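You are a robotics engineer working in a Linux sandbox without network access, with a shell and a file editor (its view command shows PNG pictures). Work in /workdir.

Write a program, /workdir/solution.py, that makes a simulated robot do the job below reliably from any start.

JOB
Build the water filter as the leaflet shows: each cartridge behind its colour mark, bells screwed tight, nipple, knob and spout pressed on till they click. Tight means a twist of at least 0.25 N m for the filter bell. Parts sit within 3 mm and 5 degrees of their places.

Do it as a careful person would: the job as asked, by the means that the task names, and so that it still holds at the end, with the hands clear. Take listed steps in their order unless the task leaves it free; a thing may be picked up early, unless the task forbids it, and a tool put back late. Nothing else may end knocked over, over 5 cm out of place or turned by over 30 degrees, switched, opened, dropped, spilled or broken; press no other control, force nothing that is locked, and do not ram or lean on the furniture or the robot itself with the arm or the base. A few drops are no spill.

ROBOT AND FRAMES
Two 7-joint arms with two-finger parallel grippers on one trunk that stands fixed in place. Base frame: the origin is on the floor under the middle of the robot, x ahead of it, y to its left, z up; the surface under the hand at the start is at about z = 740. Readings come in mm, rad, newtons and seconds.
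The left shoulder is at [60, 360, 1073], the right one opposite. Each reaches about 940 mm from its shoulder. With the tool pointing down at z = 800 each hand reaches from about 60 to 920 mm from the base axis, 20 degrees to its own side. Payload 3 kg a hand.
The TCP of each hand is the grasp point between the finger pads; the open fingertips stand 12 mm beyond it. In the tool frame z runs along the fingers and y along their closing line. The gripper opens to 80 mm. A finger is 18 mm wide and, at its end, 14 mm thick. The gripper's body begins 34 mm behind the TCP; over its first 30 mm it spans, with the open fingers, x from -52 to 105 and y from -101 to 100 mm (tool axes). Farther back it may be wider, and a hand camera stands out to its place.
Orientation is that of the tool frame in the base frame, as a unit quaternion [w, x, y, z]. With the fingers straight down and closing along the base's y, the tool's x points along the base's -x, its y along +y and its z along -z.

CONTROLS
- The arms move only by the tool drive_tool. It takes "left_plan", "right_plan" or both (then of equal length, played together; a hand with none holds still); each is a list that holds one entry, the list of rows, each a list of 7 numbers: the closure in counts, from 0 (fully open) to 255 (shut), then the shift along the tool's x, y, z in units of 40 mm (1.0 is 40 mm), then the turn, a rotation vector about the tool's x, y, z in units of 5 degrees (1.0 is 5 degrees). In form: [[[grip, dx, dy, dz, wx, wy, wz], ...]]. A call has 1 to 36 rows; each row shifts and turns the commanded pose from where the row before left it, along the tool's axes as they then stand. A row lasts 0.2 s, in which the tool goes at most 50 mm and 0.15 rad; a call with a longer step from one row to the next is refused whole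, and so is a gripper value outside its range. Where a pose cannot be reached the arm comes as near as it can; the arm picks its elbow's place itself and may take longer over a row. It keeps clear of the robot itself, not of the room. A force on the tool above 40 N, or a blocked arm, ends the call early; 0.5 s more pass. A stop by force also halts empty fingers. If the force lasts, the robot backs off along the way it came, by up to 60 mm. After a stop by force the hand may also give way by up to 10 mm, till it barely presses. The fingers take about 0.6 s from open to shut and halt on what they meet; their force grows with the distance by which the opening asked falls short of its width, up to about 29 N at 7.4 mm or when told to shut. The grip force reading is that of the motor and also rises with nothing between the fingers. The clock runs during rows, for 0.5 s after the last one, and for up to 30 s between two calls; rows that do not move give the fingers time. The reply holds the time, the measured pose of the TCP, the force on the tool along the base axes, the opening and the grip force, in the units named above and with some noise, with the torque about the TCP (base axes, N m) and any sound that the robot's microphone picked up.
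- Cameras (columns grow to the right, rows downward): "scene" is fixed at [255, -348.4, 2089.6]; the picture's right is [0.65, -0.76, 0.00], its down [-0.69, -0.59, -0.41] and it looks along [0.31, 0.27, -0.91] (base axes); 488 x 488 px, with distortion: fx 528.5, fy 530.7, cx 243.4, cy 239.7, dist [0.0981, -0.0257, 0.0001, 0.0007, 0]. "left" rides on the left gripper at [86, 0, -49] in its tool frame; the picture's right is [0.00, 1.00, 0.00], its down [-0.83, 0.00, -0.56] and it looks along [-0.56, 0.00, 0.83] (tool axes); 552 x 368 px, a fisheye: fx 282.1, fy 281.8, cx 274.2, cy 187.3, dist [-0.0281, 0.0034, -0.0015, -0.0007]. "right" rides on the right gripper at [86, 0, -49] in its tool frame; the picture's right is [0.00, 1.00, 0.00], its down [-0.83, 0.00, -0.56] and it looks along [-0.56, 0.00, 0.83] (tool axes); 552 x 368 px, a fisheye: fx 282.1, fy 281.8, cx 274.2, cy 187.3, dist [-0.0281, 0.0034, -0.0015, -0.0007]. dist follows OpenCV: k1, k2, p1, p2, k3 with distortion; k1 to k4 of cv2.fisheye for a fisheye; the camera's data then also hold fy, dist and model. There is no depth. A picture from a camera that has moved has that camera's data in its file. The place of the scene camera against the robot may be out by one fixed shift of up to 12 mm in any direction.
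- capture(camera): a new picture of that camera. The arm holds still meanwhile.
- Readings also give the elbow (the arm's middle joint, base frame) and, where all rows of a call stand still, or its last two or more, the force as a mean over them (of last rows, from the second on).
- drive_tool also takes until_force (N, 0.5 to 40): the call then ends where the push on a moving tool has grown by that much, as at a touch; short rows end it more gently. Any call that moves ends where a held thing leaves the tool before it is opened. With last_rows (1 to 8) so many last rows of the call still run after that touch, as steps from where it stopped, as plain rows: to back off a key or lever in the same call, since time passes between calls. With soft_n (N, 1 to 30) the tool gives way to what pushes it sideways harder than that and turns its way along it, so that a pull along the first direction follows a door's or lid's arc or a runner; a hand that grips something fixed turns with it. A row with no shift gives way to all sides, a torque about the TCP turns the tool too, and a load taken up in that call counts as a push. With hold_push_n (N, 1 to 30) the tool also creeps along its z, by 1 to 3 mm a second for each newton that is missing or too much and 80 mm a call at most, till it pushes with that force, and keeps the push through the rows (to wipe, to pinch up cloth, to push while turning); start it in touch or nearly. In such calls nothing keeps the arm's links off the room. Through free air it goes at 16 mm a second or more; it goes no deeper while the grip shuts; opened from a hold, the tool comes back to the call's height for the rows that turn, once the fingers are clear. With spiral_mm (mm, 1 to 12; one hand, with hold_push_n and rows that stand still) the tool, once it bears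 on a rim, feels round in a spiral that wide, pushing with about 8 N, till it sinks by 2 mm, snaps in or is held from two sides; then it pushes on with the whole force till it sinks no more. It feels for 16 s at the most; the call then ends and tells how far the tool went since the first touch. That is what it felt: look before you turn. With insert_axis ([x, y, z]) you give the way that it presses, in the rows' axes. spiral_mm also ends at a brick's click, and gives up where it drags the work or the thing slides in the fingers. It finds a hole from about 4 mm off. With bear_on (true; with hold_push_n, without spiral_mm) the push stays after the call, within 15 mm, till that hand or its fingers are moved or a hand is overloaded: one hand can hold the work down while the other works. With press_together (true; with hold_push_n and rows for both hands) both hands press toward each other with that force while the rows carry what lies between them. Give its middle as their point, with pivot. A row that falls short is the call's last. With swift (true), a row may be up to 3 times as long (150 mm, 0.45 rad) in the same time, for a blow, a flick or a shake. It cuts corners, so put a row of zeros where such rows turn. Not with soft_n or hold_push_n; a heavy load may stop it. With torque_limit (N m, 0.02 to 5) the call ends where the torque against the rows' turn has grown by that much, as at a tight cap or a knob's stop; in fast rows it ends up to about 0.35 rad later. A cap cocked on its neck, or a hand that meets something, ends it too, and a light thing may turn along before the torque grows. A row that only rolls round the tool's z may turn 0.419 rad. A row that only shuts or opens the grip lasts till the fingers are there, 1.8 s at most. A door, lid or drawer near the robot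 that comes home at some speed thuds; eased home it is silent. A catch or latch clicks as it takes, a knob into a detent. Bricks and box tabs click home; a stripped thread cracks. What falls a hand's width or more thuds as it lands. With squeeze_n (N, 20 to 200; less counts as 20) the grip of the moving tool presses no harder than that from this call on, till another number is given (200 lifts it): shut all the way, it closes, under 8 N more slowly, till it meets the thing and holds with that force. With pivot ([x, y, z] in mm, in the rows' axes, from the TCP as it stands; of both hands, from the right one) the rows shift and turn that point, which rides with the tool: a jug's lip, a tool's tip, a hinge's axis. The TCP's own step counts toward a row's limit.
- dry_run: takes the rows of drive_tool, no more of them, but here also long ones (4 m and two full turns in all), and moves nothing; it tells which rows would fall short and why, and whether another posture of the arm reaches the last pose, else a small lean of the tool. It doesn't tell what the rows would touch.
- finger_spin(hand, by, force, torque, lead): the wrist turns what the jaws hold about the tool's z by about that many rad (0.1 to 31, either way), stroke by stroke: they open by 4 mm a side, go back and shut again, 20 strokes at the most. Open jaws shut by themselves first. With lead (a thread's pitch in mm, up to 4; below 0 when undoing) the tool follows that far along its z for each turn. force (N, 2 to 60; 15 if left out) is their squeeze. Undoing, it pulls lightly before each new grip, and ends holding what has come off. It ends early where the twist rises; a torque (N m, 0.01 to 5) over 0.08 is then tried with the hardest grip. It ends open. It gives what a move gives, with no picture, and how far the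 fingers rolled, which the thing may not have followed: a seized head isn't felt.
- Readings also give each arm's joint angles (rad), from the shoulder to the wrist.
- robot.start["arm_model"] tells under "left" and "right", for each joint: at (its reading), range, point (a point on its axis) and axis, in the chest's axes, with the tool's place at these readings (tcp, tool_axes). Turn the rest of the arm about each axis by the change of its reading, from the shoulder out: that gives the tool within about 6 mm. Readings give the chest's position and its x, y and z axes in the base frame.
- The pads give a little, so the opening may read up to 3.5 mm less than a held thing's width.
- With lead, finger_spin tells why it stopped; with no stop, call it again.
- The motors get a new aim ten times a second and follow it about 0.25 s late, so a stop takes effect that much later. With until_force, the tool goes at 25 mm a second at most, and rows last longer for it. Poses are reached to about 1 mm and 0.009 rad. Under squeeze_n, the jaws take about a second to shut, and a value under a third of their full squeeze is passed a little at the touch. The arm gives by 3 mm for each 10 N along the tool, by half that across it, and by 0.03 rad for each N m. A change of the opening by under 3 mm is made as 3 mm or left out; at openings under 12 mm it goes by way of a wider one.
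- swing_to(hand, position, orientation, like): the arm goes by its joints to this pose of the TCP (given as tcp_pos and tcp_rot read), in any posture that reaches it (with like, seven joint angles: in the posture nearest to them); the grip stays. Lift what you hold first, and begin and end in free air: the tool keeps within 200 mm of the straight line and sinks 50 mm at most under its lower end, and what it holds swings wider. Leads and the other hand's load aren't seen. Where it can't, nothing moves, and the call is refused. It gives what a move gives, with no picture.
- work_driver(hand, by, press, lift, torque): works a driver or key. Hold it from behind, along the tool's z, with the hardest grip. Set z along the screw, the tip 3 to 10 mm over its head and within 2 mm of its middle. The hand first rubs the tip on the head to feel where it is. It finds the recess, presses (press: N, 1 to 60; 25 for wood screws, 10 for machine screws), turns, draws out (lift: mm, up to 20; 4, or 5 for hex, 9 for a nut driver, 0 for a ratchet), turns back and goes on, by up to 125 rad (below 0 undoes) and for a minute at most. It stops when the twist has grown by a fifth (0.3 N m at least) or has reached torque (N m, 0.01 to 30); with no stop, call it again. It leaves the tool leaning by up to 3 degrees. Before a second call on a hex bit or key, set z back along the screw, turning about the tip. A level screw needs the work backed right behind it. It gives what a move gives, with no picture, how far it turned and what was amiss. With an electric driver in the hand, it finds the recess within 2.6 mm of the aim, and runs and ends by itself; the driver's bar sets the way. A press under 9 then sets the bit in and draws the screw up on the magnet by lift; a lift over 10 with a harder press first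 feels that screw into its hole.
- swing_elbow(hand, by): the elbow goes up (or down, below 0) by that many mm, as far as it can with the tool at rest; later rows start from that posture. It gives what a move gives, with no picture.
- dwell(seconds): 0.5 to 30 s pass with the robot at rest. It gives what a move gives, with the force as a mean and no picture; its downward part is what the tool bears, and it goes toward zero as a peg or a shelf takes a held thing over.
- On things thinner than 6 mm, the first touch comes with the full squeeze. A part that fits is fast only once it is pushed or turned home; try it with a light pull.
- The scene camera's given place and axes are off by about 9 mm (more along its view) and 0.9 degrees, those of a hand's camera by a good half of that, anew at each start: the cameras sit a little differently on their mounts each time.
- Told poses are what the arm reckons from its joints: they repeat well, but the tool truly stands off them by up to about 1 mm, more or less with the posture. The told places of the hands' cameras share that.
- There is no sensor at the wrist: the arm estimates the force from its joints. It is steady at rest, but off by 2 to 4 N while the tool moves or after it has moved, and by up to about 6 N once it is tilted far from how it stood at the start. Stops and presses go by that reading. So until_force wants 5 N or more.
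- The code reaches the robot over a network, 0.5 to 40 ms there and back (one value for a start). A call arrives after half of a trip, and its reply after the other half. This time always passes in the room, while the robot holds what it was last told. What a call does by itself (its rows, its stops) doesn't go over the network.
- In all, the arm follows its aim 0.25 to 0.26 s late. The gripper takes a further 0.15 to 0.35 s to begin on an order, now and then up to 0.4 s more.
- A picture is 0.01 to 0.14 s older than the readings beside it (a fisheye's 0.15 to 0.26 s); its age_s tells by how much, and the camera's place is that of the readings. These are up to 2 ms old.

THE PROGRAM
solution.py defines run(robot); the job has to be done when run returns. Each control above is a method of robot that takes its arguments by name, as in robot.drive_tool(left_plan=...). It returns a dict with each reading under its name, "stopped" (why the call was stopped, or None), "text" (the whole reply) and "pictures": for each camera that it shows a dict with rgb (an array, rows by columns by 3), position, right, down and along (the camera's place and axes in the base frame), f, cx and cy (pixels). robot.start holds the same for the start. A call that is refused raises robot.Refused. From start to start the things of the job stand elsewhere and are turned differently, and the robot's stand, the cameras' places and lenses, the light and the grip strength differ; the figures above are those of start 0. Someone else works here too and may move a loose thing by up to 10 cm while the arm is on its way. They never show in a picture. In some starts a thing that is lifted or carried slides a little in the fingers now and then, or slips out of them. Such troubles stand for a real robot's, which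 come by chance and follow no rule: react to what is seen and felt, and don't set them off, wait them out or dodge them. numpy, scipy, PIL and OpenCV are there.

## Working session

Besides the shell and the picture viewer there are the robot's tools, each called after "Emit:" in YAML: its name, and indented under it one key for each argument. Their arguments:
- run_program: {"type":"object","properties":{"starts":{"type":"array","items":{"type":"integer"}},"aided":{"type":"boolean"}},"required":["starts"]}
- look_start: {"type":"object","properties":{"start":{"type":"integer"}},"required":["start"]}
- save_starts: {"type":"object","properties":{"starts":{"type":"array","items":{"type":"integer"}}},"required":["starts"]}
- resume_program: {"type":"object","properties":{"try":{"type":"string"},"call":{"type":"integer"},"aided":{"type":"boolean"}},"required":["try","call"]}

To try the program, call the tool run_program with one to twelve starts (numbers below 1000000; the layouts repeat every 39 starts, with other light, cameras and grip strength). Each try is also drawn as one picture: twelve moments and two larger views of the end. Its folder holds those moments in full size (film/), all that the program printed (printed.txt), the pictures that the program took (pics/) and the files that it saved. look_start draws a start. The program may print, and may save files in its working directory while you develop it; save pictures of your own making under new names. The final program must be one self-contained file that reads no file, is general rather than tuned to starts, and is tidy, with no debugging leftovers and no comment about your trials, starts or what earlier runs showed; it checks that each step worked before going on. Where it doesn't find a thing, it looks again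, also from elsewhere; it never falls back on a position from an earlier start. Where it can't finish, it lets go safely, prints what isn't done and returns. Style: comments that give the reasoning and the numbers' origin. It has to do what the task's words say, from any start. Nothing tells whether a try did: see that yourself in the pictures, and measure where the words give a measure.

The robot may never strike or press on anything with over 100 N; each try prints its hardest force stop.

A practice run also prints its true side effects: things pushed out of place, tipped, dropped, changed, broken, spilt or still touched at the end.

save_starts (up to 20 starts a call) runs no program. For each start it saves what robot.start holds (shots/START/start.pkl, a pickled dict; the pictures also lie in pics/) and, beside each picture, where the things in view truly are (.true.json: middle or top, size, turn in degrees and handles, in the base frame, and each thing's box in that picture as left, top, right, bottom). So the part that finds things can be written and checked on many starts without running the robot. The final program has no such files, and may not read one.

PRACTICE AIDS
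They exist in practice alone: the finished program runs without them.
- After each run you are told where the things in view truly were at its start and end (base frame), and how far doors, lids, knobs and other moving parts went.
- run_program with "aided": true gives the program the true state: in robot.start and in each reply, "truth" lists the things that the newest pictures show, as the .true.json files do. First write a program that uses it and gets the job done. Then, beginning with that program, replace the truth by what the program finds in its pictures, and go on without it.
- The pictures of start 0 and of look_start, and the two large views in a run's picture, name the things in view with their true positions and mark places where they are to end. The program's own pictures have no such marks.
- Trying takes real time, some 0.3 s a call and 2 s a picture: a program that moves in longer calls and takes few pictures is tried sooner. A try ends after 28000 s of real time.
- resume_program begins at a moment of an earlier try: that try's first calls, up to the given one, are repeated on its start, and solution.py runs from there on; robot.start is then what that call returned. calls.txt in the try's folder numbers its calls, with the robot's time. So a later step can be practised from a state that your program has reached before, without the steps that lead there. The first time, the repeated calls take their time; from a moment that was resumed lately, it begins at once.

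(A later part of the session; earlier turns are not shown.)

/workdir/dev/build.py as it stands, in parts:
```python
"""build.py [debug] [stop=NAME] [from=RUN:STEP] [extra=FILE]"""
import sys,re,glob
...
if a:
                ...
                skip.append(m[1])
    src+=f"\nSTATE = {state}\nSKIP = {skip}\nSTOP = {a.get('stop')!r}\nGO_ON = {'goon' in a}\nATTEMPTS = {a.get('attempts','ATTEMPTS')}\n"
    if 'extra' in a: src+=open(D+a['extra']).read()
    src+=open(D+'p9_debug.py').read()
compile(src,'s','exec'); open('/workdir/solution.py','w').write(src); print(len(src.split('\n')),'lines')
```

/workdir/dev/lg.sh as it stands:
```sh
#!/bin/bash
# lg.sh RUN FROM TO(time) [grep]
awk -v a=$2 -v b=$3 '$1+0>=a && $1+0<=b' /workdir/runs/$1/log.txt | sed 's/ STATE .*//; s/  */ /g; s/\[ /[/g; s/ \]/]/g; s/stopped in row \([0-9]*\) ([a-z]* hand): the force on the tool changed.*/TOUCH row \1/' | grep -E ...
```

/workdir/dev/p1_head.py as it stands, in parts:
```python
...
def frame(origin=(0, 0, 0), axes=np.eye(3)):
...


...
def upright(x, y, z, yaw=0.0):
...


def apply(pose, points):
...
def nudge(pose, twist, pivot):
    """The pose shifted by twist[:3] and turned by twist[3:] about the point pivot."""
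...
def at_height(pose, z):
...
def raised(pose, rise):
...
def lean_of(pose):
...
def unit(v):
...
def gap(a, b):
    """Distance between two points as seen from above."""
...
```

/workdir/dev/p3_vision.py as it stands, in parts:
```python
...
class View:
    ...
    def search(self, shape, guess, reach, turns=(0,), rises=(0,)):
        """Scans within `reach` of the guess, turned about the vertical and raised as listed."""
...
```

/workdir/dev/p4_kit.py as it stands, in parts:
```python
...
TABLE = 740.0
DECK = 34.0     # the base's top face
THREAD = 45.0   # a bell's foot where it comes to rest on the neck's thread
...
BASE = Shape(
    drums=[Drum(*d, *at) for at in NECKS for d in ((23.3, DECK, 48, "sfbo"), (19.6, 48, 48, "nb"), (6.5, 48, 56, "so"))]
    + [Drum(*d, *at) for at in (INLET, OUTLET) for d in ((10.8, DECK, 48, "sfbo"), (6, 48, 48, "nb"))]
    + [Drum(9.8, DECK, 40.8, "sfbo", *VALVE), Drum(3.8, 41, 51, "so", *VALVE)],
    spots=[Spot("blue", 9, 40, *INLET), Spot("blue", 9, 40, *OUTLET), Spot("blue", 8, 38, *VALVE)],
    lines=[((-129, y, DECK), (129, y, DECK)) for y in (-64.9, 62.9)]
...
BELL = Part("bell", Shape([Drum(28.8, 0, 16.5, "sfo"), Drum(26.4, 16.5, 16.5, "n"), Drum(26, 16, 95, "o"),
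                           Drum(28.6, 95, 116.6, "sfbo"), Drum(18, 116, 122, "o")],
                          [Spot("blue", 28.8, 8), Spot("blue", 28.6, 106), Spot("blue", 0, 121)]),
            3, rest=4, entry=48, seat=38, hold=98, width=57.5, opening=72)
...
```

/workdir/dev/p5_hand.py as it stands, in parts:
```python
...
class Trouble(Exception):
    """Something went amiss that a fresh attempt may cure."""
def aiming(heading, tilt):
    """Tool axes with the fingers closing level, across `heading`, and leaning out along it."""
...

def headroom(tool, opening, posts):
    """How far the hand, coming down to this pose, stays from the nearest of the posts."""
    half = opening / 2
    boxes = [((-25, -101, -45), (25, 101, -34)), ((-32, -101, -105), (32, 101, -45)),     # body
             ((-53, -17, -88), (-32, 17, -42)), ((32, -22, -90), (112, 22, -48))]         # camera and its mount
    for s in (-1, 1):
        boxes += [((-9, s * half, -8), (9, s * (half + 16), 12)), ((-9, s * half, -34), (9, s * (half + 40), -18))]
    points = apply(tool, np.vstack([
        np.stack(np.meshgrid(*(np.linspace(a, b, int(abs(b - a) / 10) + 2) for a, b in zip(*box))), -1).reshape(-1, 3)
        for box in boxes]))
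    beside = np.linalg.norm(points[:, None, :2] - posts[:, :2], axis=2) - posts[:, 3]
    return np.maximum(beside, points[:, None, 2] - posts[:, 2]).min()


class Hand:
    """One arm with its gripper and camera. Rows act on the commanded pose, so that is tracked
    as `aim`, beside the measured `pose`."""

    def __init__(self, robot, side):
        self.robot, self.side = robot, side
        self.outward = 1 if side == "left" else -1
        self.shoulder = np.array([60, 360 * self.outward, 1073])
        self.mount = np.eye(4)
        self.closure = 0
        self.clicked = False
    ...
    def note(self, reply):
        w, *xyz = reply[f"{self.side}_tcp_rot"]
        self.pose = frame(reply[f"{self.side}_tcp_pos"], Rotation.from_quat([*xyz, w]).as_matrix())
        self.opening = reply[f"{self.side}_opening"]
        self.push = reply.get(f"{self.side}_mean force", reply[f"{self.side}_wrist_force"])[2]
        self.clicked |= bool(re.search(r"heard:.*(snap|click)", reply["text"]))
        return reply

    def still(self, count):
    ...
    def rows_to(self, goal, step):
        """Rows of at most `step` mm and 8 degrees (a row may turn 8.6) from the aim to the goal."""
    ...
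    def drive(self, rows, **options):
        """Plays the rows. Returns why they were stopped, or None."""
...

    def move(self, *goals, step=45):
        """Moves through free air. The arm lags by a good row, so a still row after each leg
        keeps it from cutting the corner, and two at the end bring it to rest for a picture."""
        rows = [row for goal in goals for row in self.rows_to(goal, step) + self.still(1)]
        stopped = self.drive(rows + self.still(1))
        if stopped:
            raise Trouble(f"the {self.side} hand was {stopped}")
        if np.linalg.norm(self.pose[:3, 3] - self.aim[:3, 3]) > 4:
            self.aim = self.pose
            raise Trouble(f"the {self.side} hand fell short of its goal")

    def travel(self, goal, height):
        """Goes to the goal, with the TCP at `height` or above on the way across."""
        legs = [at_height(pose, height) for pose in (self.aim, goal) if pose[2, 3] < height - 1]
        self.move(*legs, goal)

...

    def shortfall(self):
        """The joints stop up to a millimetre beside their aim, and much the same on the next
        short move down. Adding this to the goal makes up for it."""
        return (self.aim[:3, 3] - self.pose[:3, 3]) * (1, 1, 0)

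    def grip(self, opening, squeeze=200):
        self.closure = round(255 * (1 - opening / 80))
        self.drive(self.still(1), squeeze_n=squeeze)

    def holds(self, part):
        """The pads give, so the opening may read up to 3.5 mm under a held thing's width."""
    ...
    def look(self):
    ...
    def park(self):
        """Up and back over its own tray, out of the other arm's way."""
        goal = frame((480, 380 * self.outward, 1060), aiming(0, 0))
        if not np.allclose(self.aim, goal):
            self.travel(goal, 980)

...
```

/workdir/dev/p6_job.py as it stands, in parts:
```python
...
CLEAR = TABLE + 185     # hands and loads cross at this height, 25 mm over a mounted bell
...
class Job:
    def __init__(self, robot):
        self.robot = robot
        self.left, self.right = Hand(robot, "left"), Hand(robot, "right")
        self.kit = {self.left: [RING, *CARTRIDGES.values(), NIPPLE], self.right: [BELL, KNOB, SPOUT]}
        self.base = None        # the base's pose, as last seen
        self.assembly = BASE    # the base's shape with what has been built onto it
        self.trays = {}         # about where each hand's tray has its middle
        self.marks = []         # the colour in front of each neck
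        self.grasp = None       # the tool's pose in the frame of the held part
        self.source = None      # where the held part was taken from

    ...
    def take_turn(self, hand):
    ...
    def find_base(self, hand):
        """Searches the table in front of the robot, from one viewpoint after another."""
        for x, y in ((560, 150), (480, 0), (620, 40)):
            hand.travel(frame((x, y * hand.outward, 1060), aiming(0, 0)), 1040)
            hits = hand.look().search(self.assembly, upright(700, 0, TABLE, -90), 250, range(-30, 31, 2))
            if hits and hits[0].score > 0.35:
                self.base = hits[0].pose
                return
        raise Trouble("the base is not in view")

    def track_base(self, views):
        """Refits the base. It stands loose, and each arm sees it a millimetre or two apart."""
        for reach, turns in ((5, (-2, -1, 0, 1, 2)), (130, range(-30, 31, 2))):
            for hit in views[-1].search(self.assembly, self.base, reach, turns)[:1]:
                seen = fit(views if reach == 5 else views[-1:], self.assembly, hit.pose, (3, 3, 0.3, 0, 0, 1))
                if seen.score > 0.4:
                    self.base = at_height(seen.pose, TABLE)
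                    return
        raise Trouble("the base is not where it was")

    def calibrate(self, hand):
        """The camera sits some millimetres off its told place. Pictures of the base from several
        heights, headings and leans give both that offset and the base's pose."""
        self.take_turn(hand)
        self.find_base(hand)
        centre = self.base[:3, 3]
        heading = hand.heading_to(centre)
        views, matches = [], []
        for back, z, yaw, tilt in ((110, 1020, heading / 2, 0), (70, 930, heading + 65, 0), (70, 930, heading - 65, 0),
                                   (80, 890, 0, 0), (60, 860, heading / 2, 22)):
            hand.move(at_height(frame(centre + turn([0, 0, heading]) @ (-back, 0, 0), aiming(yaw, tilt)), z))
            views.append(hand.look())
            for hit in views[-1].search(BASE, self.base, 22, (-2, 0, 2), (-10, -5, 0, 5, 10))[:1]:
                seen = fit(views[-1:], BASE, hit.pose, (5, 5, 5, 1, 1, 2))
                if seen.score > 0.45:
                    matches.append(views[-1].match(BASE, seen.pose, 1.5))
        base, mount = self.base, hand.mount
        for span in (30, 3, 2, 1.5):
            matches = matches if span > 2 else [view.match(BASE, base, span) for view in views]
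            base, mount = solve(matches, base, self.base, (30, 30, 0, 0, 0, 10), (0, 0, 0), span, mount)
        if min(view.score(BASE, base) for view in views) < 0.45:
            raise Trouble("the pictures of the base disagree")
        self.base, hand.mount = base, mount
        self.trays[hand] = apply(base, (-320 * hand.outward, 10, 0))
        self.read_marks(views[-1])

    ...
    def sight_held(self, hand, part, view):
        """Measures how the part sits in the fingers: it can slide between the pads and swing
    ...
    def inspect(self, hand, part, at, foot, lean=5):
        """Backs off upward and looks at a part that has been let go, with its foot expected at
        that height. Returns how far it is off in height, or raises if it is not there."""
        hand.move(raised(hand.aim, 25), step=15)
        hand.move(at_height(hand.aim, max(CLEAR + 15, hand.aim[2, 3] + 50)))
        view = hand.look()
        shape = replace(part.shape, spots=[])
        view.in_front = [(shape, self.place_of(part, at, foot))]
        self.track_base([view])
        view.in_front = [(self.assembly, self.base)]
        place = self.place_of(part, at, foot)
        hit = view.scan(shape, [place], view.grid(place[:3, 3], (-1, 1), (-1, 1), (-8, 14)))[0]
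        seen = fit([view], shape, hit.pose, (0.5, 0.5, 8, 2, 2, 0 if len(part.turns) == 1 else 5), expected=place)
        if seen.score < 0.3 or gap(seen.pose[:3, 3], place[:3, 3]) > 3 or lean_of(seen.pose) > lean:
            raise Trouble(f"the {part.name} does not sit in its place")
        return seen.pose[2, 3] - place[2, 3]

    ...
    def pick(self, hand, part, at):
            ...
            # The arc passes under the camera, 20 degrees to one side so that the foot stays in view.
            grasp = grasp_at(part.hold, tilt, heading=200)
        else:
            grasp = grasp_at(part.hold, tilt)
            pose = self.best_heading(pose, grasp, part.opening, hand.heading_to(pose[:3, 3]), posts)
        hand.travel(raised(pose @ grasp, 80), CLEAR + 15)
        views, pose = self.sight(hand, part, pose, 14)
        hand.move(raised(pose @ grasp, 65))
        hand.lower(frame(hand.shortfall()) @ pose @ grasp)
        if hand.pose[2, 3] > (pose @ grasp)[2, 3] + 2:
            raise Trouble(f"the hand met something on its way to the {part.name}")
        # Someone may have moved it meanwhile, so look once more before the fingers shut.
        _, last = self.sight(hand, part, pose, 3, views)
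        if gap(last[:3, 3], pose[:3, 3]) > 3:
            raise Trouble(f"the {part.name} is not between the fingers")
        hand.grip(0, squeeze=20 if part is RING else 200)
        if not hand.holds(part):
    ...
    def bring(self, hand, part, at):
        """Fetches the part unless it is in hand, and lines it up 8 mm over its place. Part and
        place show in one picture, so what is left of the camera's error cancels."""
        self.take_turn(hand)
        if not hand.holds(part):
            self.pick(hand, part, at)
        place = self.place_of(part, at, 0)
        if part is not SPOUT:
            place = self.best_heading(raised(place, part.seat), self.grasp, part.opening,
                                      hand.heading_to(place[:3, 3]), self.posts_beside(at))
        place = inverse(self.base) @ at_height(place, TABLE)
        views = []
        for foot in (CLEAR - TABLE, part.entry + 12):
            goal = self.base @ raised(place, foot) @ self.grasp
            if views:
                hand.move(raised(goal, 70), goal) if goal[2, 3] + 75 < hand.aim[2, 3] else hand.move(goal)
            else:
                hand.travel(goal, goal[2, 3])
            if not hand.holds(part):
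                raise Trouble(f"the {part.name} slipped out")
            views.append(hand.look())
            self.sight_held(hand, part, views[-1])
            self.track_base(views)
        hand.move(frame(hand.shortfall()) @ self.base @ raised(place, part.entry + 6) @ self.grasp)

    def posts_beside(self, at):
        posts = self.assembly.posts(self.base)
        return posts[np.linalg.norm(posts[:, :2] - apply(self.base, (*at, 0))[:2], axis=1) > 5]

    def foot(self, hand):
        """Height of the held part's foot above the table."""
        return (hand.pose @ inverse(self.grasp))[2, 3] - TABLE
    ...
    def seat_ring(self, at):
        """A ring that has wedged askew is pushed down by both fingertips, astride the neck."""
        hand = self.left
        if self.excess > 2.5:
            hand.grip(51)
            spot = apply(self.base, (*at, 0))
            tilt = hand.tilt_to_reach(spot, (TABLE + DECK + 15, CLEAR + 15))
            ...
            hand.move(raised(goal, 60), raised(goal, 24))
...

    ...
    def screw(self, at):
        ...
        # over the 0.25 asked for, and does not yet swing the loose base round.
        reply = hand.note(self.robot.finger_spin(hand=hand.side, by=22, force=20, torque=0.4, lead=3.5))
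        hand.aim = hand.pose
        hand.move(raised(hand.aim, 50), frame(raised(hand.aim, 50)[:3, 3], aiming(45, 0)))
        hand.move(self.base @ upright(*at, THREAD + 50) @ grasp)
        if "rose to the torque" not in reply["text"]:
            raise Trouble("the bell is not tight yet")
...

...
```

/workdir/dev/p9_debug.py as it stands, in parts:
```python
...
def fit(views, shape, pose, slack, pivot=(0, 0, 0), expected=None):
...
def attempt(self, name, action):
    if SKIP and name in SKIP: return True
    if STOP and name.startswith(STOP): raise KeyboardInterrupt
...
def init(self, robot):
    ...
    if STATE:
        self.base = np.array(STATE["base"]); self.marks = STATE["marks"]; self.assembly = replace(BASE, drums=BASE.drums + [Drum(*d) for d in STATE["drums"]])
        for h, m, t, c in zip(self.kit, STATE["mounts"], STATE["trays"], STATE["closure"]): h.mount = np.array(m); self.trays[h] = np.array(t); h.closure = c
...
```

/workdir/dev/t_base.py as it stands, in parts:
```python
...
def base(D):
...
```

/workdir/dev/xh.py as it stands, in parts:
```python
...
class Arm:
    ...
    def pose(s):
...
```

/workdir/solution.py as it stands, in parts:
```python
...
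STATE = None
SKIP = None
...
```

```bash
cd /workdir/dev && python3 - <<'E'
import re
s=open('p5_hand.py').read()
s=s.replace('''    """One arm with its gripper and camera. Rows act on the commanded pose, so that is tracked
    as `aim`, beside the measured `pose`."""''','''    """One arm with its gripper and camera. Rows are steps from the commanded pose, `aim`, which
    runs ahead of the measured `pose` while the hand presses on something."""''')
s=s.replace('''        self.opening = reply[f"{self.side}_opening"]
''','''        self.opening = reply[f"{self.side}_opening"]
        self.roll = np.degrees(reply[f"{self.side}_joint angles"][6]) * self.outward    # the arms are mirrored
''')
a=s.index('    def move(self'); b=s.index('    def travel')
s=s[:a]+'''    def move(self, *goals, step=45):
        """Moves through free air. The arm lags by a good row, so a still row after each leg
        keeps it from cutting the corner, and two at the end bring it to rest for a picture.
        It stops up to a millimetre beside its aim, and much the same after the next short move;
        reckoning that move from the measured pose makes up for it."""
        rows = [row for goal in goals for row in self.rows_to(goal, step) + self.still(1)]
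        stopped = self.drive(rows + self.still(1))
        self.aim = self.pose
        if stopped:
            raise Trouble(f"the {self.side} hand was {stopped}")
        if np.linalg.norm(self.pose[:3, 3] - goals[-1][:3, 3]) > 10:
            raise Trouble(f"the {self.side} hand fell short of its goal")

'''+s[b:]
a=s.index('    def shortfall'); b=s.index('    def grip')
s=s[:a]+s[b:]
s=s.replace('''        if not np.allclose(self.aim, goal):
''','''        if gap(self.pose[:3, 3], goal[:3, 3]) > 20:
''')
s=s.replace('''def headroom(''','''def standing_off(tool, point):
    """The tool's pose drawn back level, if need be, till the point lies well inside the picture.
    The camera looks 34 degrees beyond the fingers and sees 37 degrees to either side of that."""
    eye, ahead = apply(tool, (86, 0, -49)), unit(-tool[:3, 0] * (1, 1, 0))
    wanted = (eye[2] - point[2]) * np.tan(np.radians(180 - lean_of(tool) + 20))
    return frame(-ahead * max(0, wanted - (point - eye) @ ahead)) @ tool


def headroom(''')
open('p5_hand.py','w').write(s)

s=open('p6_job.py').read()
s=s.replace('frame(hand.shortfall()) @ ','')
a=s.index('    def track_base'); b=s.index('    def calibrate')
s=s[:a]+'''    def track_base(self, views):
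        """Refits the base. It stands loose, and each arm sees it a millimetre or two apart."""
        for hit in views[-1].search(self.assembly, self.base, 8, range(-3, 4))[:1]:
            seen = fit(views, self.assembly, hit.pose, (3, 3, 0.3, 0, 0, 1))
            if seen.score > 0.4:
                self.base = at_height(seen.pose, TABLE)
                return
        self.base_lost = True
        raise Trouble("the base is not where it was")

'''+s[b:]
s=s.replace('''                self.base = hits[0].pose
''','''                self.base, self.base_lost = hits[0].pose, False
''')
s=s.replace('''        self.assembly = BASE    #''','''        self.base_lost = True
        self.excess = 0
        self.assembly = BASE    #''')
s=s.replace('''        hand.move(at_height(hand.aim, max(CLEAR + 15, hand.aim[2, 3] + 50)))
        view = hand.look()
''','''        above = at_height(hand.aim, max(CLEAR + 15, hand.aim[2, 3] + 50))
        hand.move(above, standing_off(above, apply(self.base, (*at, DECK))))
        view = hand.look()
''')
a=s.index("        views = []\n        for foot in (CLEAR"); b=s.index('    def posts_beside')
s=s[:a]+'''        views = []

        def over(foot):
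            return self.base @ raised(place, foot) @ self.grasp

        def check():
            if not hand.holds(part):
                raise Trouble(f"the {part.name} slipped out")
            views.append(hand.look())
            self.sight_held(hand, part, views[-1])
            self.track_base(views)

        high = over(CLEAR - TABLE)
        hand.travel(standing_off(high, apply(self.base, (*at, DECK))), high[2, 3])
        check()
        hand.move(over(CLEAR - TABLE), over(part.entry + 12))
        check()
        hand.move(over(part.entry + 6))

'''+s[b:]
s=s.replace('''        self.take_turn(hand)
        if not hand.holds(part):
''','''        self.take_turn(hand)
        if self.base_lost:
            self.find_base(hand)
        if not hand.holds(part):
''')
s=s.replace('''        reply = hand.note(self.robot.finger_spin(hand=hand.side, by=22, force=20, torque=0.4, lead=3.5))
        hand.aim = hand.pose
        hand.move(raised(hand.aim, 50), frame(raised(hand.aim, 50)[:3, 3], aiming(45, 0)))
        hand.move(self.base @ upright(*at, THREAD + 50) @ grasp)
''','''        roll = hand.roll
        reply = hand.note(self.robot.finger_spin(hand=hand.side, by=22, force=20, torque=0.4, lead=3.5))
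        hand.aim = hand.pose
        hand.grip(BELL.opening)
        # The wrist is wound back the way it came, since the short way may run into its stop.
        above = raised(hand.aim, 50)
        hand.move(*(nudge(above, np.array([0, 0, 0, 0, 0, share * (roll - hand.roll)]), above[:3, 3]) for share in (0, 0.5, 1)))
''')
s=s.replace('self.excess > 2.5','self.excess > 4')
open('p6_job.py','w').write(s)
s=open('build.py').read()
s=s.replace('''    src+=f"\\nSTATE''','''    if 'skip' in a: skip=(skip or [])+a['skip'].split(',')
    src+=f"\\nSTATE''')
open('build.py','w').write(s)
s=open('p9_debug.py').read()
s=s.replace('if SKIP and name in SKIP: return True','if SKIP and name.startswith(tuple(SKIP)): return True')
s=s.replace('self.base = np.array(STATE["base"]);','self.base = np.array(STATE["base"]); self.base_lost = False;')
open('p9_debug.py','w').write(s)
E
grep -n shortfall p*.py; python3 build.py debug goon attempts=1 "skip=seal,seating,cartridge,setting,screwing"
```

```text
1019 lines
```

Emit:
run_program:
  starts: [1,13,22,2]
  aided: true

```text
start 1: the program ran to its end; ended at 143 s after 90 calls; force stops 0; side effects: none; picture: runs/019_start1/film.png
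truly, at the start (base frame, mm): filter base middle [648.0, -26.0, 769.0], turned -96.0 degrees; seal ring middle [593.0, 399.0, 754.0], turned -98.0 degrees; sediment cartridge middle [767.0, 286.0, 792.0], turned -98.0 degrees; seal ring middle [581.0, 312.0, 754.0], turned -98.0 degrees; carbon cartridge middle [755.0, 199.0, 792.0], turned -98.0 degrees; seal ring middle [569.0, 224.0, 754.0], turned -98.0 degrees; ceramic cartridge middle [779.0, 373.0, 792.0], turned -98.0 degrees; filter bell middle [771.0, -263.0, 804.0], turned -95.0 degrees; filter bell middle [763.0, -351.0, 804.0], turned -95.0 degrees; filter bell middle [756.0, -439.0, 804.0], turned -95.0 degrees; hose nipple middle [668.0, 229.0, 770.0], turned -98.0 degrees; swan spout middle [604.0, -389.0, 817.0], turned -5.0 degrees; tap knob middle [595.0, -266.0, 755.0], turned -95.0 degrees; aluminium tray middle [678.0, 298.0, 749.0], turned -98.0 degrees; baking tray middle [678.0, -344.0, 749.0], turned -95.0 degrees
truly, at the end (base frame, mm): filter base middle [648.0, -26.0, 769.0], turned -96.0 degrees; seal ring middle [593.0, 399.0, 754.0], turned -98.0 degrees; sediment cartridge middle [767.0, 286.0, 792.0], turned -98.0 degrees; seal ring middle [581.0, 312.0, 754.0], turned -98.0 degrees; carbon cartridge middle [755.0, 199.0, 792.0], turned -98.0 degrees; seal ring middle [569.0, 224.0, 754.0], turned -98.0 degrees; ceramic cartridge middle [779.0, 373.0, 792.0], turned -98.0 degrees; filter bell middle [771.0, -263.0, 804.0], turned -95.0 degrees; filter bell middle [763.0, -351.0, 804.0], turned -95.0 degrees; filter bell middle [756.0, -439.0, 804.0], turned -95.0 degrees; hose nipple middle [668.0, 229.0, 770.0], turned -98.0 degrees; swan spout middle [565.0, -131.0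, 848.0], turned -95.0 degrees; tap knob middle [601.0, -65.0, 791.0], turned -51.0 degrees; baking tray middle [678.0, -344.0, 749.0], turned -95.0 degrees; aluminium tray middle [678.0, 298.0, 749.0], turned -98.0 degrees
50 nipple: the nipple is not between the fingers
140 The filter is built.
end 143 s, 90 calls

start 13: the program ran to its end; ended at 135 s after 84 calls; force stops 0; side effects: filter inlet is still touched; filter spout is still touched; picture: runs/019_start13/film.png
truly, at the start (base frame, mm): filter base middle [761.0, 17.0, 769.0], turned -89.0 degrees; seal ring middle [673.0, 449.0, 754.0], turned -93.0 degrees; sediment cartridge middle [856.0, 350.0, 792.0], turned -93.0 degrees; seal ring middle [668.0, 361.0, 754.0], turned -93.0 degrees; carbon cartridge middle [851.0, 262.0, 792.0], turned -93.0 degrees; seal ring middle [663.0, 273.0, 754.0], turned -93.0 degrees; ceramic cartridge middle [861.0, 438.0, 792.0], turned -93.0 degrees; filter bell middle [843.0, -207.0, 804.0], turned -84.0 degrees; filter bell middle [852.0, -295.0, 804.0], turned -84.0 degrees; filter bell middle [861.0, -382.0, 804.0], turned -84.0 degrees; hose nipple middle [762.0, 286.0, 770.0], turned -93.0 degrees; swan spout middle [703.0, -362.0, 817.0], turned 6.0 degrees; tap knob middle [671.0, -243.0, 755.0], turned -84.0 degrees; aluminium tray middle [766.0, 356.0, 749.0], turned -93.0 degrees; baking tray middle [768.0, -304.0, 749.0], turned -84.0 degrees
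truly, at the end (base frame, mm): filter base middle [761.0, 17.0, 769.0], turned -89.0 degrees; seal ring middle [673.0, 449.0, 754.0], turned -93.0 degrees; sediment cartridge middle [856.0, 350.0, 792.0], turned -93.0 degrees; seal ring middle [668.0, 361.0, 754.0], turned -93.0 degrees; carbon cartridge middle [851.0, 262.0, 792.0], turned -93.0 degrees; seal ring middle [663.0, 273.0, 754.0], turned -93.0 degrees; ceramic cartridge middle [861.0, 438.0, 792.0], turned -93.0 degrees; filter bell middle [843.0, -207.0, 804.0], turned -84.0 degrees; filter bell middle [852.0, -295.0, 804.0], turned -84.0 degrees; filter bell middle [861.0, -382.0, 804.0], turned -84.0 degrees; hose nipple middle [473.0, 379.0, 1042.0], turned -83.0 degrees; swan spout middle [450.0, -368.0, 1029.0], turned -111.0 degrees; tap knob middle [719.0, -26.0, 791.0], turned -54.0 degrees; aluminium tray middle [766.0, 356.0, 749.0], turned -93.0 degrees; baking tray middle [768.0, -304.0, 749.0], turned -84.0 degrees
63 nipple: the nipple stopped on the rim
132 spout: the base is not where it was
132 The filter is built.
end 135 s, 84 calls

start 22: the program ran to its end; ended at 175 s after 113 calls; force stops 0; side effects: none; picture: runs/019_start22/film.png
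truly, at the start (base frame, mm): filter base middle [691.0, -131.0, 769.0], turned -92.0 degrees; seal ring middle [654.0, 298.0, 754.0], turned -102.0 degrees; sediment cartridge middle [819.0, 172.0, 792.0], turned -102.0 degrees; seal ring middle [635.0, 212.0, 754.0], turned -102.0 degrees; carbon cartridge middle [800.0, 86.0, 792.0], turned -102.0 degrees; seal ring middle [617.0, 126.0, 754.0], turned -102.0 degrees; ceramic cartridge middle [837.0, 258.0, 792.0], turned -102.0 degrees; filter bell middle [825.0, -337.0, 804.0], turned -90.0 degrees; filter bell middle [825.0, -425.0, 804.0], turned -90.0 degrees; filter bell middle [825.0, -513.0, 804.0], turned -90.0 degrees; hose nipple middle [716.0, 123.0, 770.0], turned -102.0 degrees; swan spout middle [670.0, -477.0, 817.0], turned 0.0 degrees; tap knob middle [650.0, -355.0, 755.0], turned -90.0 degrees; aluminium tray middle [731.0, 191.0, 749.0], turned -102.0 degrees; baking tray middle [740.0, -425.0, 749.0], turned -90.0 degrees
truly, at the end (base frame, mm): filter base middle [691.0, -131.0, 769.0], turned -92.0 degrees; seal ring middle [654.0, 298.0, 754.0], turned -102.0 degrees; sediment cartridge middle [819.0, 172.0, 792.0], turned -102.0 degrees; seal ring middle [635.0, 212.0, 754.0], turned -102.0 degrees; carbon cartridge middle [800.0, 86.0, 792.0], turned -102.0 degrees; seal ring middle [617.0, 126.0, 754.0], turned -102.0 degrees; ceramic cartridge middle [837.0, 258.0, 792.0], turned -102.0 degrees; filter bell middle [825.0, -337.0, 804.0], turned -90.0 degrees; filter bell middle [825.0, -425.0, 804.0], turned -90.0 degrees; filter bell middle [825.0, -513.0, 804.0], turned -90.0 degrees; hose nipple middle [652.0, -17.0, 800.0], turned -115.0 degrees; swan spout middle [614.0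, -240.0, 848.0], turned -92.0 degrees; tap knob middle [646.0, -172.0, 791.0], turned -39.0 degrees; baking tray middle [740.0, -425.0, 749.0], turned -90.0 degrees; aluminium tray middle [731.0, 191.0, 749.0], turned -102.0 degrees
172 The filter is built.
end 175 s, 113 calls

start 2: the program ran to its end; ended at 135 s after 84 calls; force stops 0; side effects: filter inlet is still touched; filter spout is still touched; picture: runs/019_start2/film.png
truly, at the start (base frame, mm): filter base middle [671.0, 21.0, 769.0], turned -89.0 degrees; seal ring middle [607.0, 451.0, 754.0], turned -100.0 degrees; sediment cartridge middle [777.0, 333.0, 792.0], turned -100.0 degrees; seal ring middle [592.0, 364.0, 754.0], turned -100.0 degrees; carbon cartridge middle [762.0, 246.0, 792.0], turned -100.0 degrees; seal ring middle [577.0, 277.0, 754.0], turned -100.0 degrees; ceramic cartridge middle [792.0, 419.0, 792.0], turned -100.0 degrees; filter bell middle [752.0, -200.0, 804.0], turned -92.0 degrees; filter bell middle [748.0, -288.0, 804.0], turned -92.0 degrees; filter bell middle [745.0, -375.0, 804.0], turned -92.0 degrees; hose nipple middle [677.0, 279.0, 770.0], turned -100.0 degrees; swan spout middle [591.0, -333.0, 817.0], turned -2.0 degrees; tap knob middle [576.0, -211.0, 755.0], turned -92.0 degrees; baking tray middle [663.0, -284.0, 749.0], turned -92.0 degrees; aluminium tray middle [688.0, 348.0, 749.0], turned -100.0 degrees
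truly, at the end (base frame, mm): filter base middle [671.0, 21.0, 769.0], turned -89.0 degrees; seal ring middle [607.0, 451.0, 754.0], turned -100.0 degrees; sediment cartridge middle [777.0, 333.0, 792.0], turned -100.0 degrees; seal ring middle [592.0, 364.0, 754.0], turned -100.0 degrees; carbon cartridge middle [762.0, 246.0, 792.0], turned -100.0 degrees; seal ring middle [577.0, 277.0, 754.0], turned -100.0 degrees; ceramic cartridge middle [792.0, 419.0, 792.0], turned -100.0 degrees; filter bell middle [752.0, -200.0, 804.0], turned -92.0 degrees; filter bell middle [748.0, -288.0, 804.0], turned -92.0 degrees; filter bell middle [745.0, -375.0, 804.0], turned -92.0 degrees; hose nipple middle [474.0, 380.0, 1041.0], turned -94.0 degrees; swan spout middle [452.0, -371.0, 1017.0], turned -106.0 degrees; tap knob middle [628.0, -23.0, 791.0], turned -48.0 degrees; aluminium tray middle [688.0, 348.0, 749.0], turned -100.0 degrees; baking tray middle [663.0, -284.0, 749.0], turned -92.0 degrees
63 nipple: the nipple stopped on the rim
132 spout: the base is not where it was
132 The filter is built.
end 135 s, 84 calls
```

```bash
cd /workdir && W=215 dev/lg.sh 019_start22 38 200 | awk '/STEP nipple/{p=1} p' | sed 's/ e \[[^]]*\] \[[^]]*\]//' | head -110
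```

```text
 38.1 STEP nipple call 26
 39.7 #27 l [642.7 -96.1 860.3] hd-19 tl22 F [0.82, 0.22, 1.38] o 36.2 g 0.0 
 42.6 #28 l [602.7 188.5 1061.1] hd-0 tl0 F [0.57, 0.81, 0.35] o 36.2 g 0.1 
 45.3 #30 l [716.5 123.1 870.2] hd-20 tl25 F [0.04, -0.07, 0.8] o 36.2 g 0.0 
 45.3 fit nipple v31 sc 0.62 [717.2 122.41 745.82] lean [-0. 0.] yaw -19.9 vs exp [0.23 -0.02 -0.18] [-0. -0. 0.] | err [1.2 -0.59 -0.18] tilt 0 yaw -102.0
 46.4 #32 l [715.1 123.1 854.8] hd-20 tl25 F [1.23, 0.57, 2.53] o 36.2 g 0.1 
 50.0 #33 l [717.2 121.9 789.7] hd-20 tl25 F [0.33, 1.44, 0.42] o 36.2 g 0.0 
 50.0 fit nipple v34 sc 0.63 [717.14 122.61 746.25] lean [-0. 0.] yaw -19.9 vs exp [-2.6 -0.2 0.43] [-0. -0. -0.] | err [1.14 -0.39 0.25] tilt 0 yaw -102.0
 51.1 #35 l [717.2 121.9 789.8] hd-20 tl25 F [0.3, 1.84, 0.52] o 10.1 g 38.7 
 52.6 #36 l [717.3 122. 814.4] hd-20 tl25 F [-0.19, 0.91, 0.97] o 10.1 g 39.3 
 55.4 #37 l [563.7 40. 969.1] hd-32 tl25 F [-0.59, 1.11, 0.68] o 10.1 g 39.1 
 55.4 fit nipple v38 sc 0.78 [564.43 40.39 925.41] lean [0.32 -0.79] yaw -32.4 vs exp [-0.63 0.64 0.49] [0.39 0.44 0.] | err [1.56 -0.94 -0.59] tilt 0 yaw -115.0
 55.4 fit base v38 sc 0.72 [690.97 -130.68 740.16] lean [-0. 0.] yaw -92.1 vs exp [-0.25 -0.55 0.16] [-0. -0. -0.03] | err [-0.03 0.32 0.16] tilt 0 yaw -92.0
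 57.8 #39 l [652. -18.2 844.3] hd-33 tl26 F [1.55, 2.62, 0.74] o 10.1 g 38.3 
 57.8 fit nipple v40 sc 0.76 [653.23 -18.72 800.58] lean [-0.2 0.68] yaw -33.0 vs exp [0.21 -0.13 -0.04] [-0.49 -0.32 0.] | err [2.14 -1.43 -0.43] tilt 1 yaw -115.0
 57.8 fit base v40 sc 0.65 [690.98 -130.67 740.39] lean [-0. 0.] yaw -92.1 vs exp [-0.01 0.01 0.39] [-0. -0. -0.01] | err [-0.02 0.33 0.39] tilt 0 yaw -92.0
 59.2 #41 l [651. -16.7 837.9] hd-32 tl25 F [-0.04, 3.0, 2.08] o 10.1 g 39.4 
 63.4 #42 l [652.2 -17.5 821.5] hd-32 tl25 F [0.9, 1.1, 3.0] o 10.1 g 39.1 ["TOUCH row 19
 64.7 #43 l [652.2 -17.5 821.3] hd-32 tl25 F [-0.21, 1.81, 5.92] o 10.1 g 39.0 
 66.0 #44 l [652.3 -17.5 821.2] hd-32 tl25 F [-0.81, 2.24, 7.8] o 10.1 g 39.6 
 67.3 #45 l [652.4 -17.5 821.1] hd-32 tl25 F [-1.77, 2.89, 11.17] o 10.1 g 39.1 
 68.7 #46 l [652.6 -17.7 821.1] hd-32 tl25 F [-1.85, 3.02, 12.89] o 10.1 g 38.6 
 70.0 #47 l [652.8 -17.8 820.9] hd-32 tl25 F [-1.11, 2.9, 15.46] o 10.1 g 38.7 
 71.3 #48 l [652.8 -17.8 820.9] hd-32 tl25 F [-1.43, 3.17, 17.36] o 10.1 g 39.3 
 72.6 #49 l [653.2 -18. 820.8] hd-32 tl26 F [-1.88, 3.44, 20.54] o 10.1 g 39.3 
 73.9 #50 l [653.2 -18.2 820.8] hd-32 tl26 F [-2.29, 3.81, 22.45] o 10.1 g 38.7 
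 75.2 #51 l [653.5 -18.4 820.6] hd-32 tl26 F [-2.77, 3.87, 23.79] o 10.1 g 38.7 
 76.5 #52 l [653.6 -18.2 819.9] hd-32 tl26 F [-4.91, 4.7, 26.22] o 10.1 g 39.1 ['heard: snap']
 77.8 #53 l [653.5 -18. 819.9] hd-32 tl25 F [3.6, -0.7, 1.1] o 10.1 g 39.8 
 79.0 #54 l [652.2 -17.4 819.7] hd-32 tl25 F [2.2, 0.65, 1.25] o 36.2 g 0.1 
 80.3 #55 l [651.9 -17.3 844.4] hd-32 tl25 F [0.47, 1.29, 0.5] o 36.2 g 0.1 
 82.4 #56 l [587.5 23.5 940.6] hd-32 tl25 F [-0.32, 1.57, 0.27] o 36.2 g 0.1 
 82.4 fit base v57 sc 0.71 [690.88 -130.52 740.07] lean [-0. 0.] yaw -92.2 vs exp [-0.14 -0.11 0.07] [-0. -0. -0.06] | err [-0.12 0.48 0.07] tilt 0 yaw -92.0
 82.4 fit nipple v57 sc 0.67 [652.31 -16.72 775.27] lean [0.35 -0.29] yaw 177.8 vs exp [-0. 0.06 -0.73] [-0.28 -0.36 0.] | err [0.46 0.16 -0.73] tilt 0 yaw -115.0
 82.4 STEP knob call 57
 85.6 #58 l [479.2 379.6 1060.3] hd-0 tl0 F [-0.07, -0.14, 1.3] o 36.2 g 0.1 
 86.7 #59 r [480.5 -380.8 1059.7] hd0 tl0 F [0.9, -0.16, -2.28] o 48.1 g 0.0 
 88.2 #60 r [578.7 -451.8 1059.7] hd-0 tl0 F [0.96, -1.42, -1.5] o 48.1 g 0.0 
 95.5 #62 r [648.1 -353.4 841.6] hd-34 tl15 F [-0.15, -1.33, -1.9] o 48.1 g 0.0 
 95.5 fit knob v63 sc 0.91 [651.27 -355.44 743.65] lean [-0. -0.] yaw -34.4 vs exp [0.73 -0.15 -0.35] [0. -0. -0.] | err [1.27 -0.44 -0.35] tilt 0 yaw -90.0
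 96.6 #64 r [650.5 -355.3 826.] hd-34 tl15 F [-0.08, -0.25, -1.34] o 48.1 g 0.0 
 100.1 #65 r [650.8 -354.9 761.7] hd-34 tl15 F [-0.23, -1.83, -1.96] o 48.1 g 0.0 
 100.1 fit knob v66 sc 0.84 [651.09 -355.33 744.03] lean [0. 0.] yaw -34.4 vs exp [-1.97 -0.04 0.38] [-0. 0. -0.] | err [1.09 -0.33 0.03] tilt 0 yaw -90.0
 101.8 #67 r [650.7 -355. 761.7] hd-34 tl15 F [-0.37, -1.85, -1.84] o 25.8 g 39.0 
 103.3 #68 r [650.5 -354.8 786.3] hd-34 tl15 F [-0.95, -0.1, -2.53] o 25.8 g 39.5 
 106.6 #69 r [608.8 -184. 942.3] hd18 tl15 F [0.65, -0.77, -2.95] o 25.8 g 38.9 
 106.6 fit knob v70 sc 0.88 [609.59 -183.88 926.43] lean [-1.92 -0.66] yaw 17.5 vs exp [0.04 -0.1 1.56] [0.15 -2.05 0.] | err [1.22 -0.01 1.43] tilt 0 yaw -38.0
 106.6 fit base v70 sc 0.81 [691.61 -131.07 740.05] lean [-0. 0.] yaw -92.4 vs exp [0.57 -0.62 0.05] [0. -0. -0.18] | err [0.61 -0.07 0.05] tilt 0 yaw -92.0
 108.7 #71 r [646.2 -172. 821.2] hd18 tl13 F [0.48, -0.6, -2.42] o 25.8 g 38.9 
 108.7 fit knob v72 sc 0.92 [646.44 -172.24 804.34] lean [3.58 1.4] yaw 17.9 vs exp [-0.09 -0.18 -0.98] [-0.3 3.9 0.] | err [2.12 0.03 0.31] tilt 2 yaw -38.0
 108.7 fit base v72 sc 0.73 [691.54 -131.03 739.94] lean [-0. 0.] yaw -92.4 vs exp [-0.04 -0.07 -0.06] [0. 0. -0.01] | err [0.54 -0.03 -0.06] tilt 0 yaw -92.0
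 110.0 #73 r [646.1 -172.2 815.9] hd17 tl17 F [0.51, 0.95, -0.96] o 25.8 g 39.3 
 114.0 #74 r [646.5 -172.2 798.4] hd17 tl17 F [-0.5, -1.5, 1.1] o 25.8 g 39.1 ["TOUCH row 17
 115.3 #75 r [646.5 -172.2 798.3] hd17 tl17 F [-0.76, -1.62, 3.73] o 25.8 g 38.7 
 116.6 #76 r [646.5 -172.2 798.2] hd17 tl17 F [-1.52, -1.82, 5.79] o 25.8 g 38.9 
 117.9 #77 r [646.5 -172.2 797.9] hd17 tl17 F [-3.04, -2.4, 9.73] o 25.8 g 38.8 
 119.2 #78 r [646.4 -172.1 798.] hd17 tl17 F [-3.87, -2.79, 11.87] o 25.8 g 39.1 
 120.6 #79 r [646.4 -172.1 797.9] hd17 tl17 F [-4.51, -3.11, 14.03] o 25.8 g 39.0 
 121.9 #80 r [646.5 -172.3 797.] hd17 tl17 F [-3.81, -3.02, 15.34] o 25.8 g 39.1 ['heard: snap']
 123.0 #81 r [646.5 -172.3 797.] hd18 tl17 F [0.2, -0.8, -0.5] o 25.8 g 39.6 
 124.1 #82 r [646.5 -172.3 797.] hd18 tl17 F [0.32, -1.04, -0.78] o 47.8 g 0.0 
 125.4 #83 r [645.9 -172.1 822.2] hd18 tl17 F [-0.09, -0.79, -2.44] o 47.8 g 0.1 
 127.3 #84 r [604.7 -185.5 940.3] hd18 tl17 F [0.28, -0.97, -2.95] o 47.8 g 0.1 
 127.3 fit base v85 sc 0.80 [691.42 -131.01 740.09] lean [-0. 0.] yaw -92.3 vs exp [-0.01 -0.12 0.09] [0. -0. 0.1] | err [0.42 -0.01 0.09] tilt 0 yaw -92.0
 127.3 fit knob v85 sc 0.83 [646.89 -172.48 779.95] lean [-0.25 0.19] yaw 177.7 vs exp [-0.07 0.12 -0.05] [0.18 0.26 0.] | err [0.85 -0.44 -0.05] tilt 0 yaw -39.0
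 127.3 STEP spout call 85
 128.5 #86 r [604.7 -185.7 940.2] hd18 tl17 F [0.55, -1.24, -3.25] o 36.0 g 0.0 
 130.8 #87 r [578.2 -451.8 1059.8] hd-0 tl0 F [-0.13, -0.2, -2.93] o 36.0 g 0.0 
 139.6 #89 r [670.3 -450.1 931.5] hd108 tl2 F [-0.31, -0.16, -1.38] o 36.0 g 0.1 
 139.6 fit spout v90 sc 0.80 [670.59 -444.31 744.82] lean [-0.11 -2.49] yaw -90.1 vs exp [-1.17 -0.39 -0.23] [0.1 -0.01 0.19] | err [0.39 0.59 -1.51] tilt 2 yaw 0.0
 140.7 #91 r [670.2 -448.6 915.8] hd110 tl3 F [-0.26, -0.04, -1.79] o 36.0 g 0.1 
 144.2 #92 r [670.7 -448.8 851.2] hd110 tl2 F [-0.9, -1.91, -2.1] o 36.0 g 0.0 
 144.2 fit spout v93 sc 0.84 [670.58 -444.47 745.02] lean [-0.11 -2.42] yaw -90.1 vs exp [0.14 -0.01 0.21] [-0.01 -0.07 0.03] | err [0.4 0.52 -1.26] tilt 2 yaw 0.0
 145.4 #94 r [670.8 -448.8 851.3] hd110 tl2 F [-0.85, -1.86, -2.06] o 9.3 g 38.8 
 146.9 #95 r [670.2 -448.7 875.7] hd110 tl2 F [-0.21, -0.99, -2.86] o 9.3 g 39.1 
 151.3 #96 r [620.5 -249.2 1031.3] hd18 tl0 F [-0.59, 0.63, -2.82] o 9.3 g 39.0 
 151.3 fit spout v97 sc 0.74 [620.69 -249.44 924.69] lean [0.25 -0.04] yaw 176.9 vs exp [-0.53 -0.27 -0.11] [-0.29 -0.07 -1.02] | err [2.04 0.07 -1.19] tilt 0 yaw -93.0
 151.3 fit base v97 sc 0.75 [691.4 -131.13 739.94] lean [-0. 0.] yaw -92.3 vs exp [0.13 -0.02 -0.06] [-0. -0. -0.06] | err [0.4 -0.13 -0.06] tilt 0 yaw -92.0
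 153.4 #98 r [643.2 -241.1 906.9] hd19 tl0 F [-0.01, -1.1, -3.13] o 9.3 g 38.8 
 153.4 fit spout v99 sc 0.73 [643.42 -240.85 800.54] lean [0.16 -0.17] yaw 177.5 vs exp [0.2 -0.45 0.25] [-0.11 -0.03 -0.05] | err [1.65 0.23 -1.37] tilt 0 yaw -92.0
 153.4 fit base v99 sc 0.79 [691.65 -130.86 739.99] lean [-0. 0.] yaw -92.4 vs exp [-0.28 0.25 -0.01] [-0. 0. -0.04] | err [0.65 0.14 -0.01] tilt 0 yaw -92.0
 154.9 #100 r [643.9 -241.2 900.2] hd19 tl1 F [-0.95, -1.25, -2.3] o 9.3 g 39.3 
 159.0 #101 r [644.6 -240.7 882.1] hd19 tl1 F [-1.4, 0.0, -0.8] o 9.3 g 38.8 ["TOUCH row 18
 160.3 #102 r [644.4 -241. 882.1] hd19 tl1 F [-1.48, 0.47, 2.58] o 9.3 g 39.3 
 161.6 #103 r [644.6 -240.8 882.] hd19 tl1 F [-2.18, 0.17, 4.83] o 9.3 g 38.9 
 162.9 #104 r [644.6 -241.1 882.] hd19 tl0 F [-1.96, 0.99, 6.66] o 9.3 g 38.7 
 164.3 #105 r [644.6 -240.8 881.9] hd19 tl1 F [-2.01, 0.0, 10.24] o 9.3 g 39.1 
 165.6 #106 r [645. -241.1 882.] hd19 tl0 F [-2.74, 0.51, 11.66] o 9.3 g 39.1 
 166.9 #107 r [643.9 -240.9 880.9] hd19 tl1 F [-5.14, 0.13, 14.51] o 9.3 g 39.2 ['heard: snap']
 168.0 #108 r [643.8 -240.9 880.9] hd19 tl1 F [1.8, 2.4, -1.8] o 9.3 g 38.6 
 169.1 #109 r [643.7 -242. 880.8] hd19 tl1 F [0.71, 0.88, -1.65] o 36.2 g 0.0 
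 170.4 #110 r [643.6 -241.3 905.9] hd19 tl1 F [-0.11, -0.84, -1.18] o 36.2 g 0.0 
 172.1 #111 r [643.7 -241.7 955.5] hd19 tl1 F [1.18, -1.55, -2.32] o 36.2 g 0.0 
 172.1 fit base v112 sc 0.80 [691.65 -131.01 739.81] lean [-0. 0.] yaw -92.4 vs exp [3.14 0.18 -0.19] [-0. 0. 1.01] | err [0.65 -0.01 -0.19] tilt 0 yaw -92.0
 172.1 fit spout v112 sc 0.71 [644.07 -241.27 774.12] lean [0.23 -0.07] yaw 177.3 vs exp [0.06 -0.15 -1.88] [-0.06 -0.24 -0.35] | err [1.4 0.02 -1.76] tilt 0 yaw -92.0
 172.1 PRINT The filter is built.
 174.8 #113 r [480.5 -380.1 1061.5] hd-0 tl0 F [-0.17, 1.48, -0.85] o 36.2 g 0.1 
```

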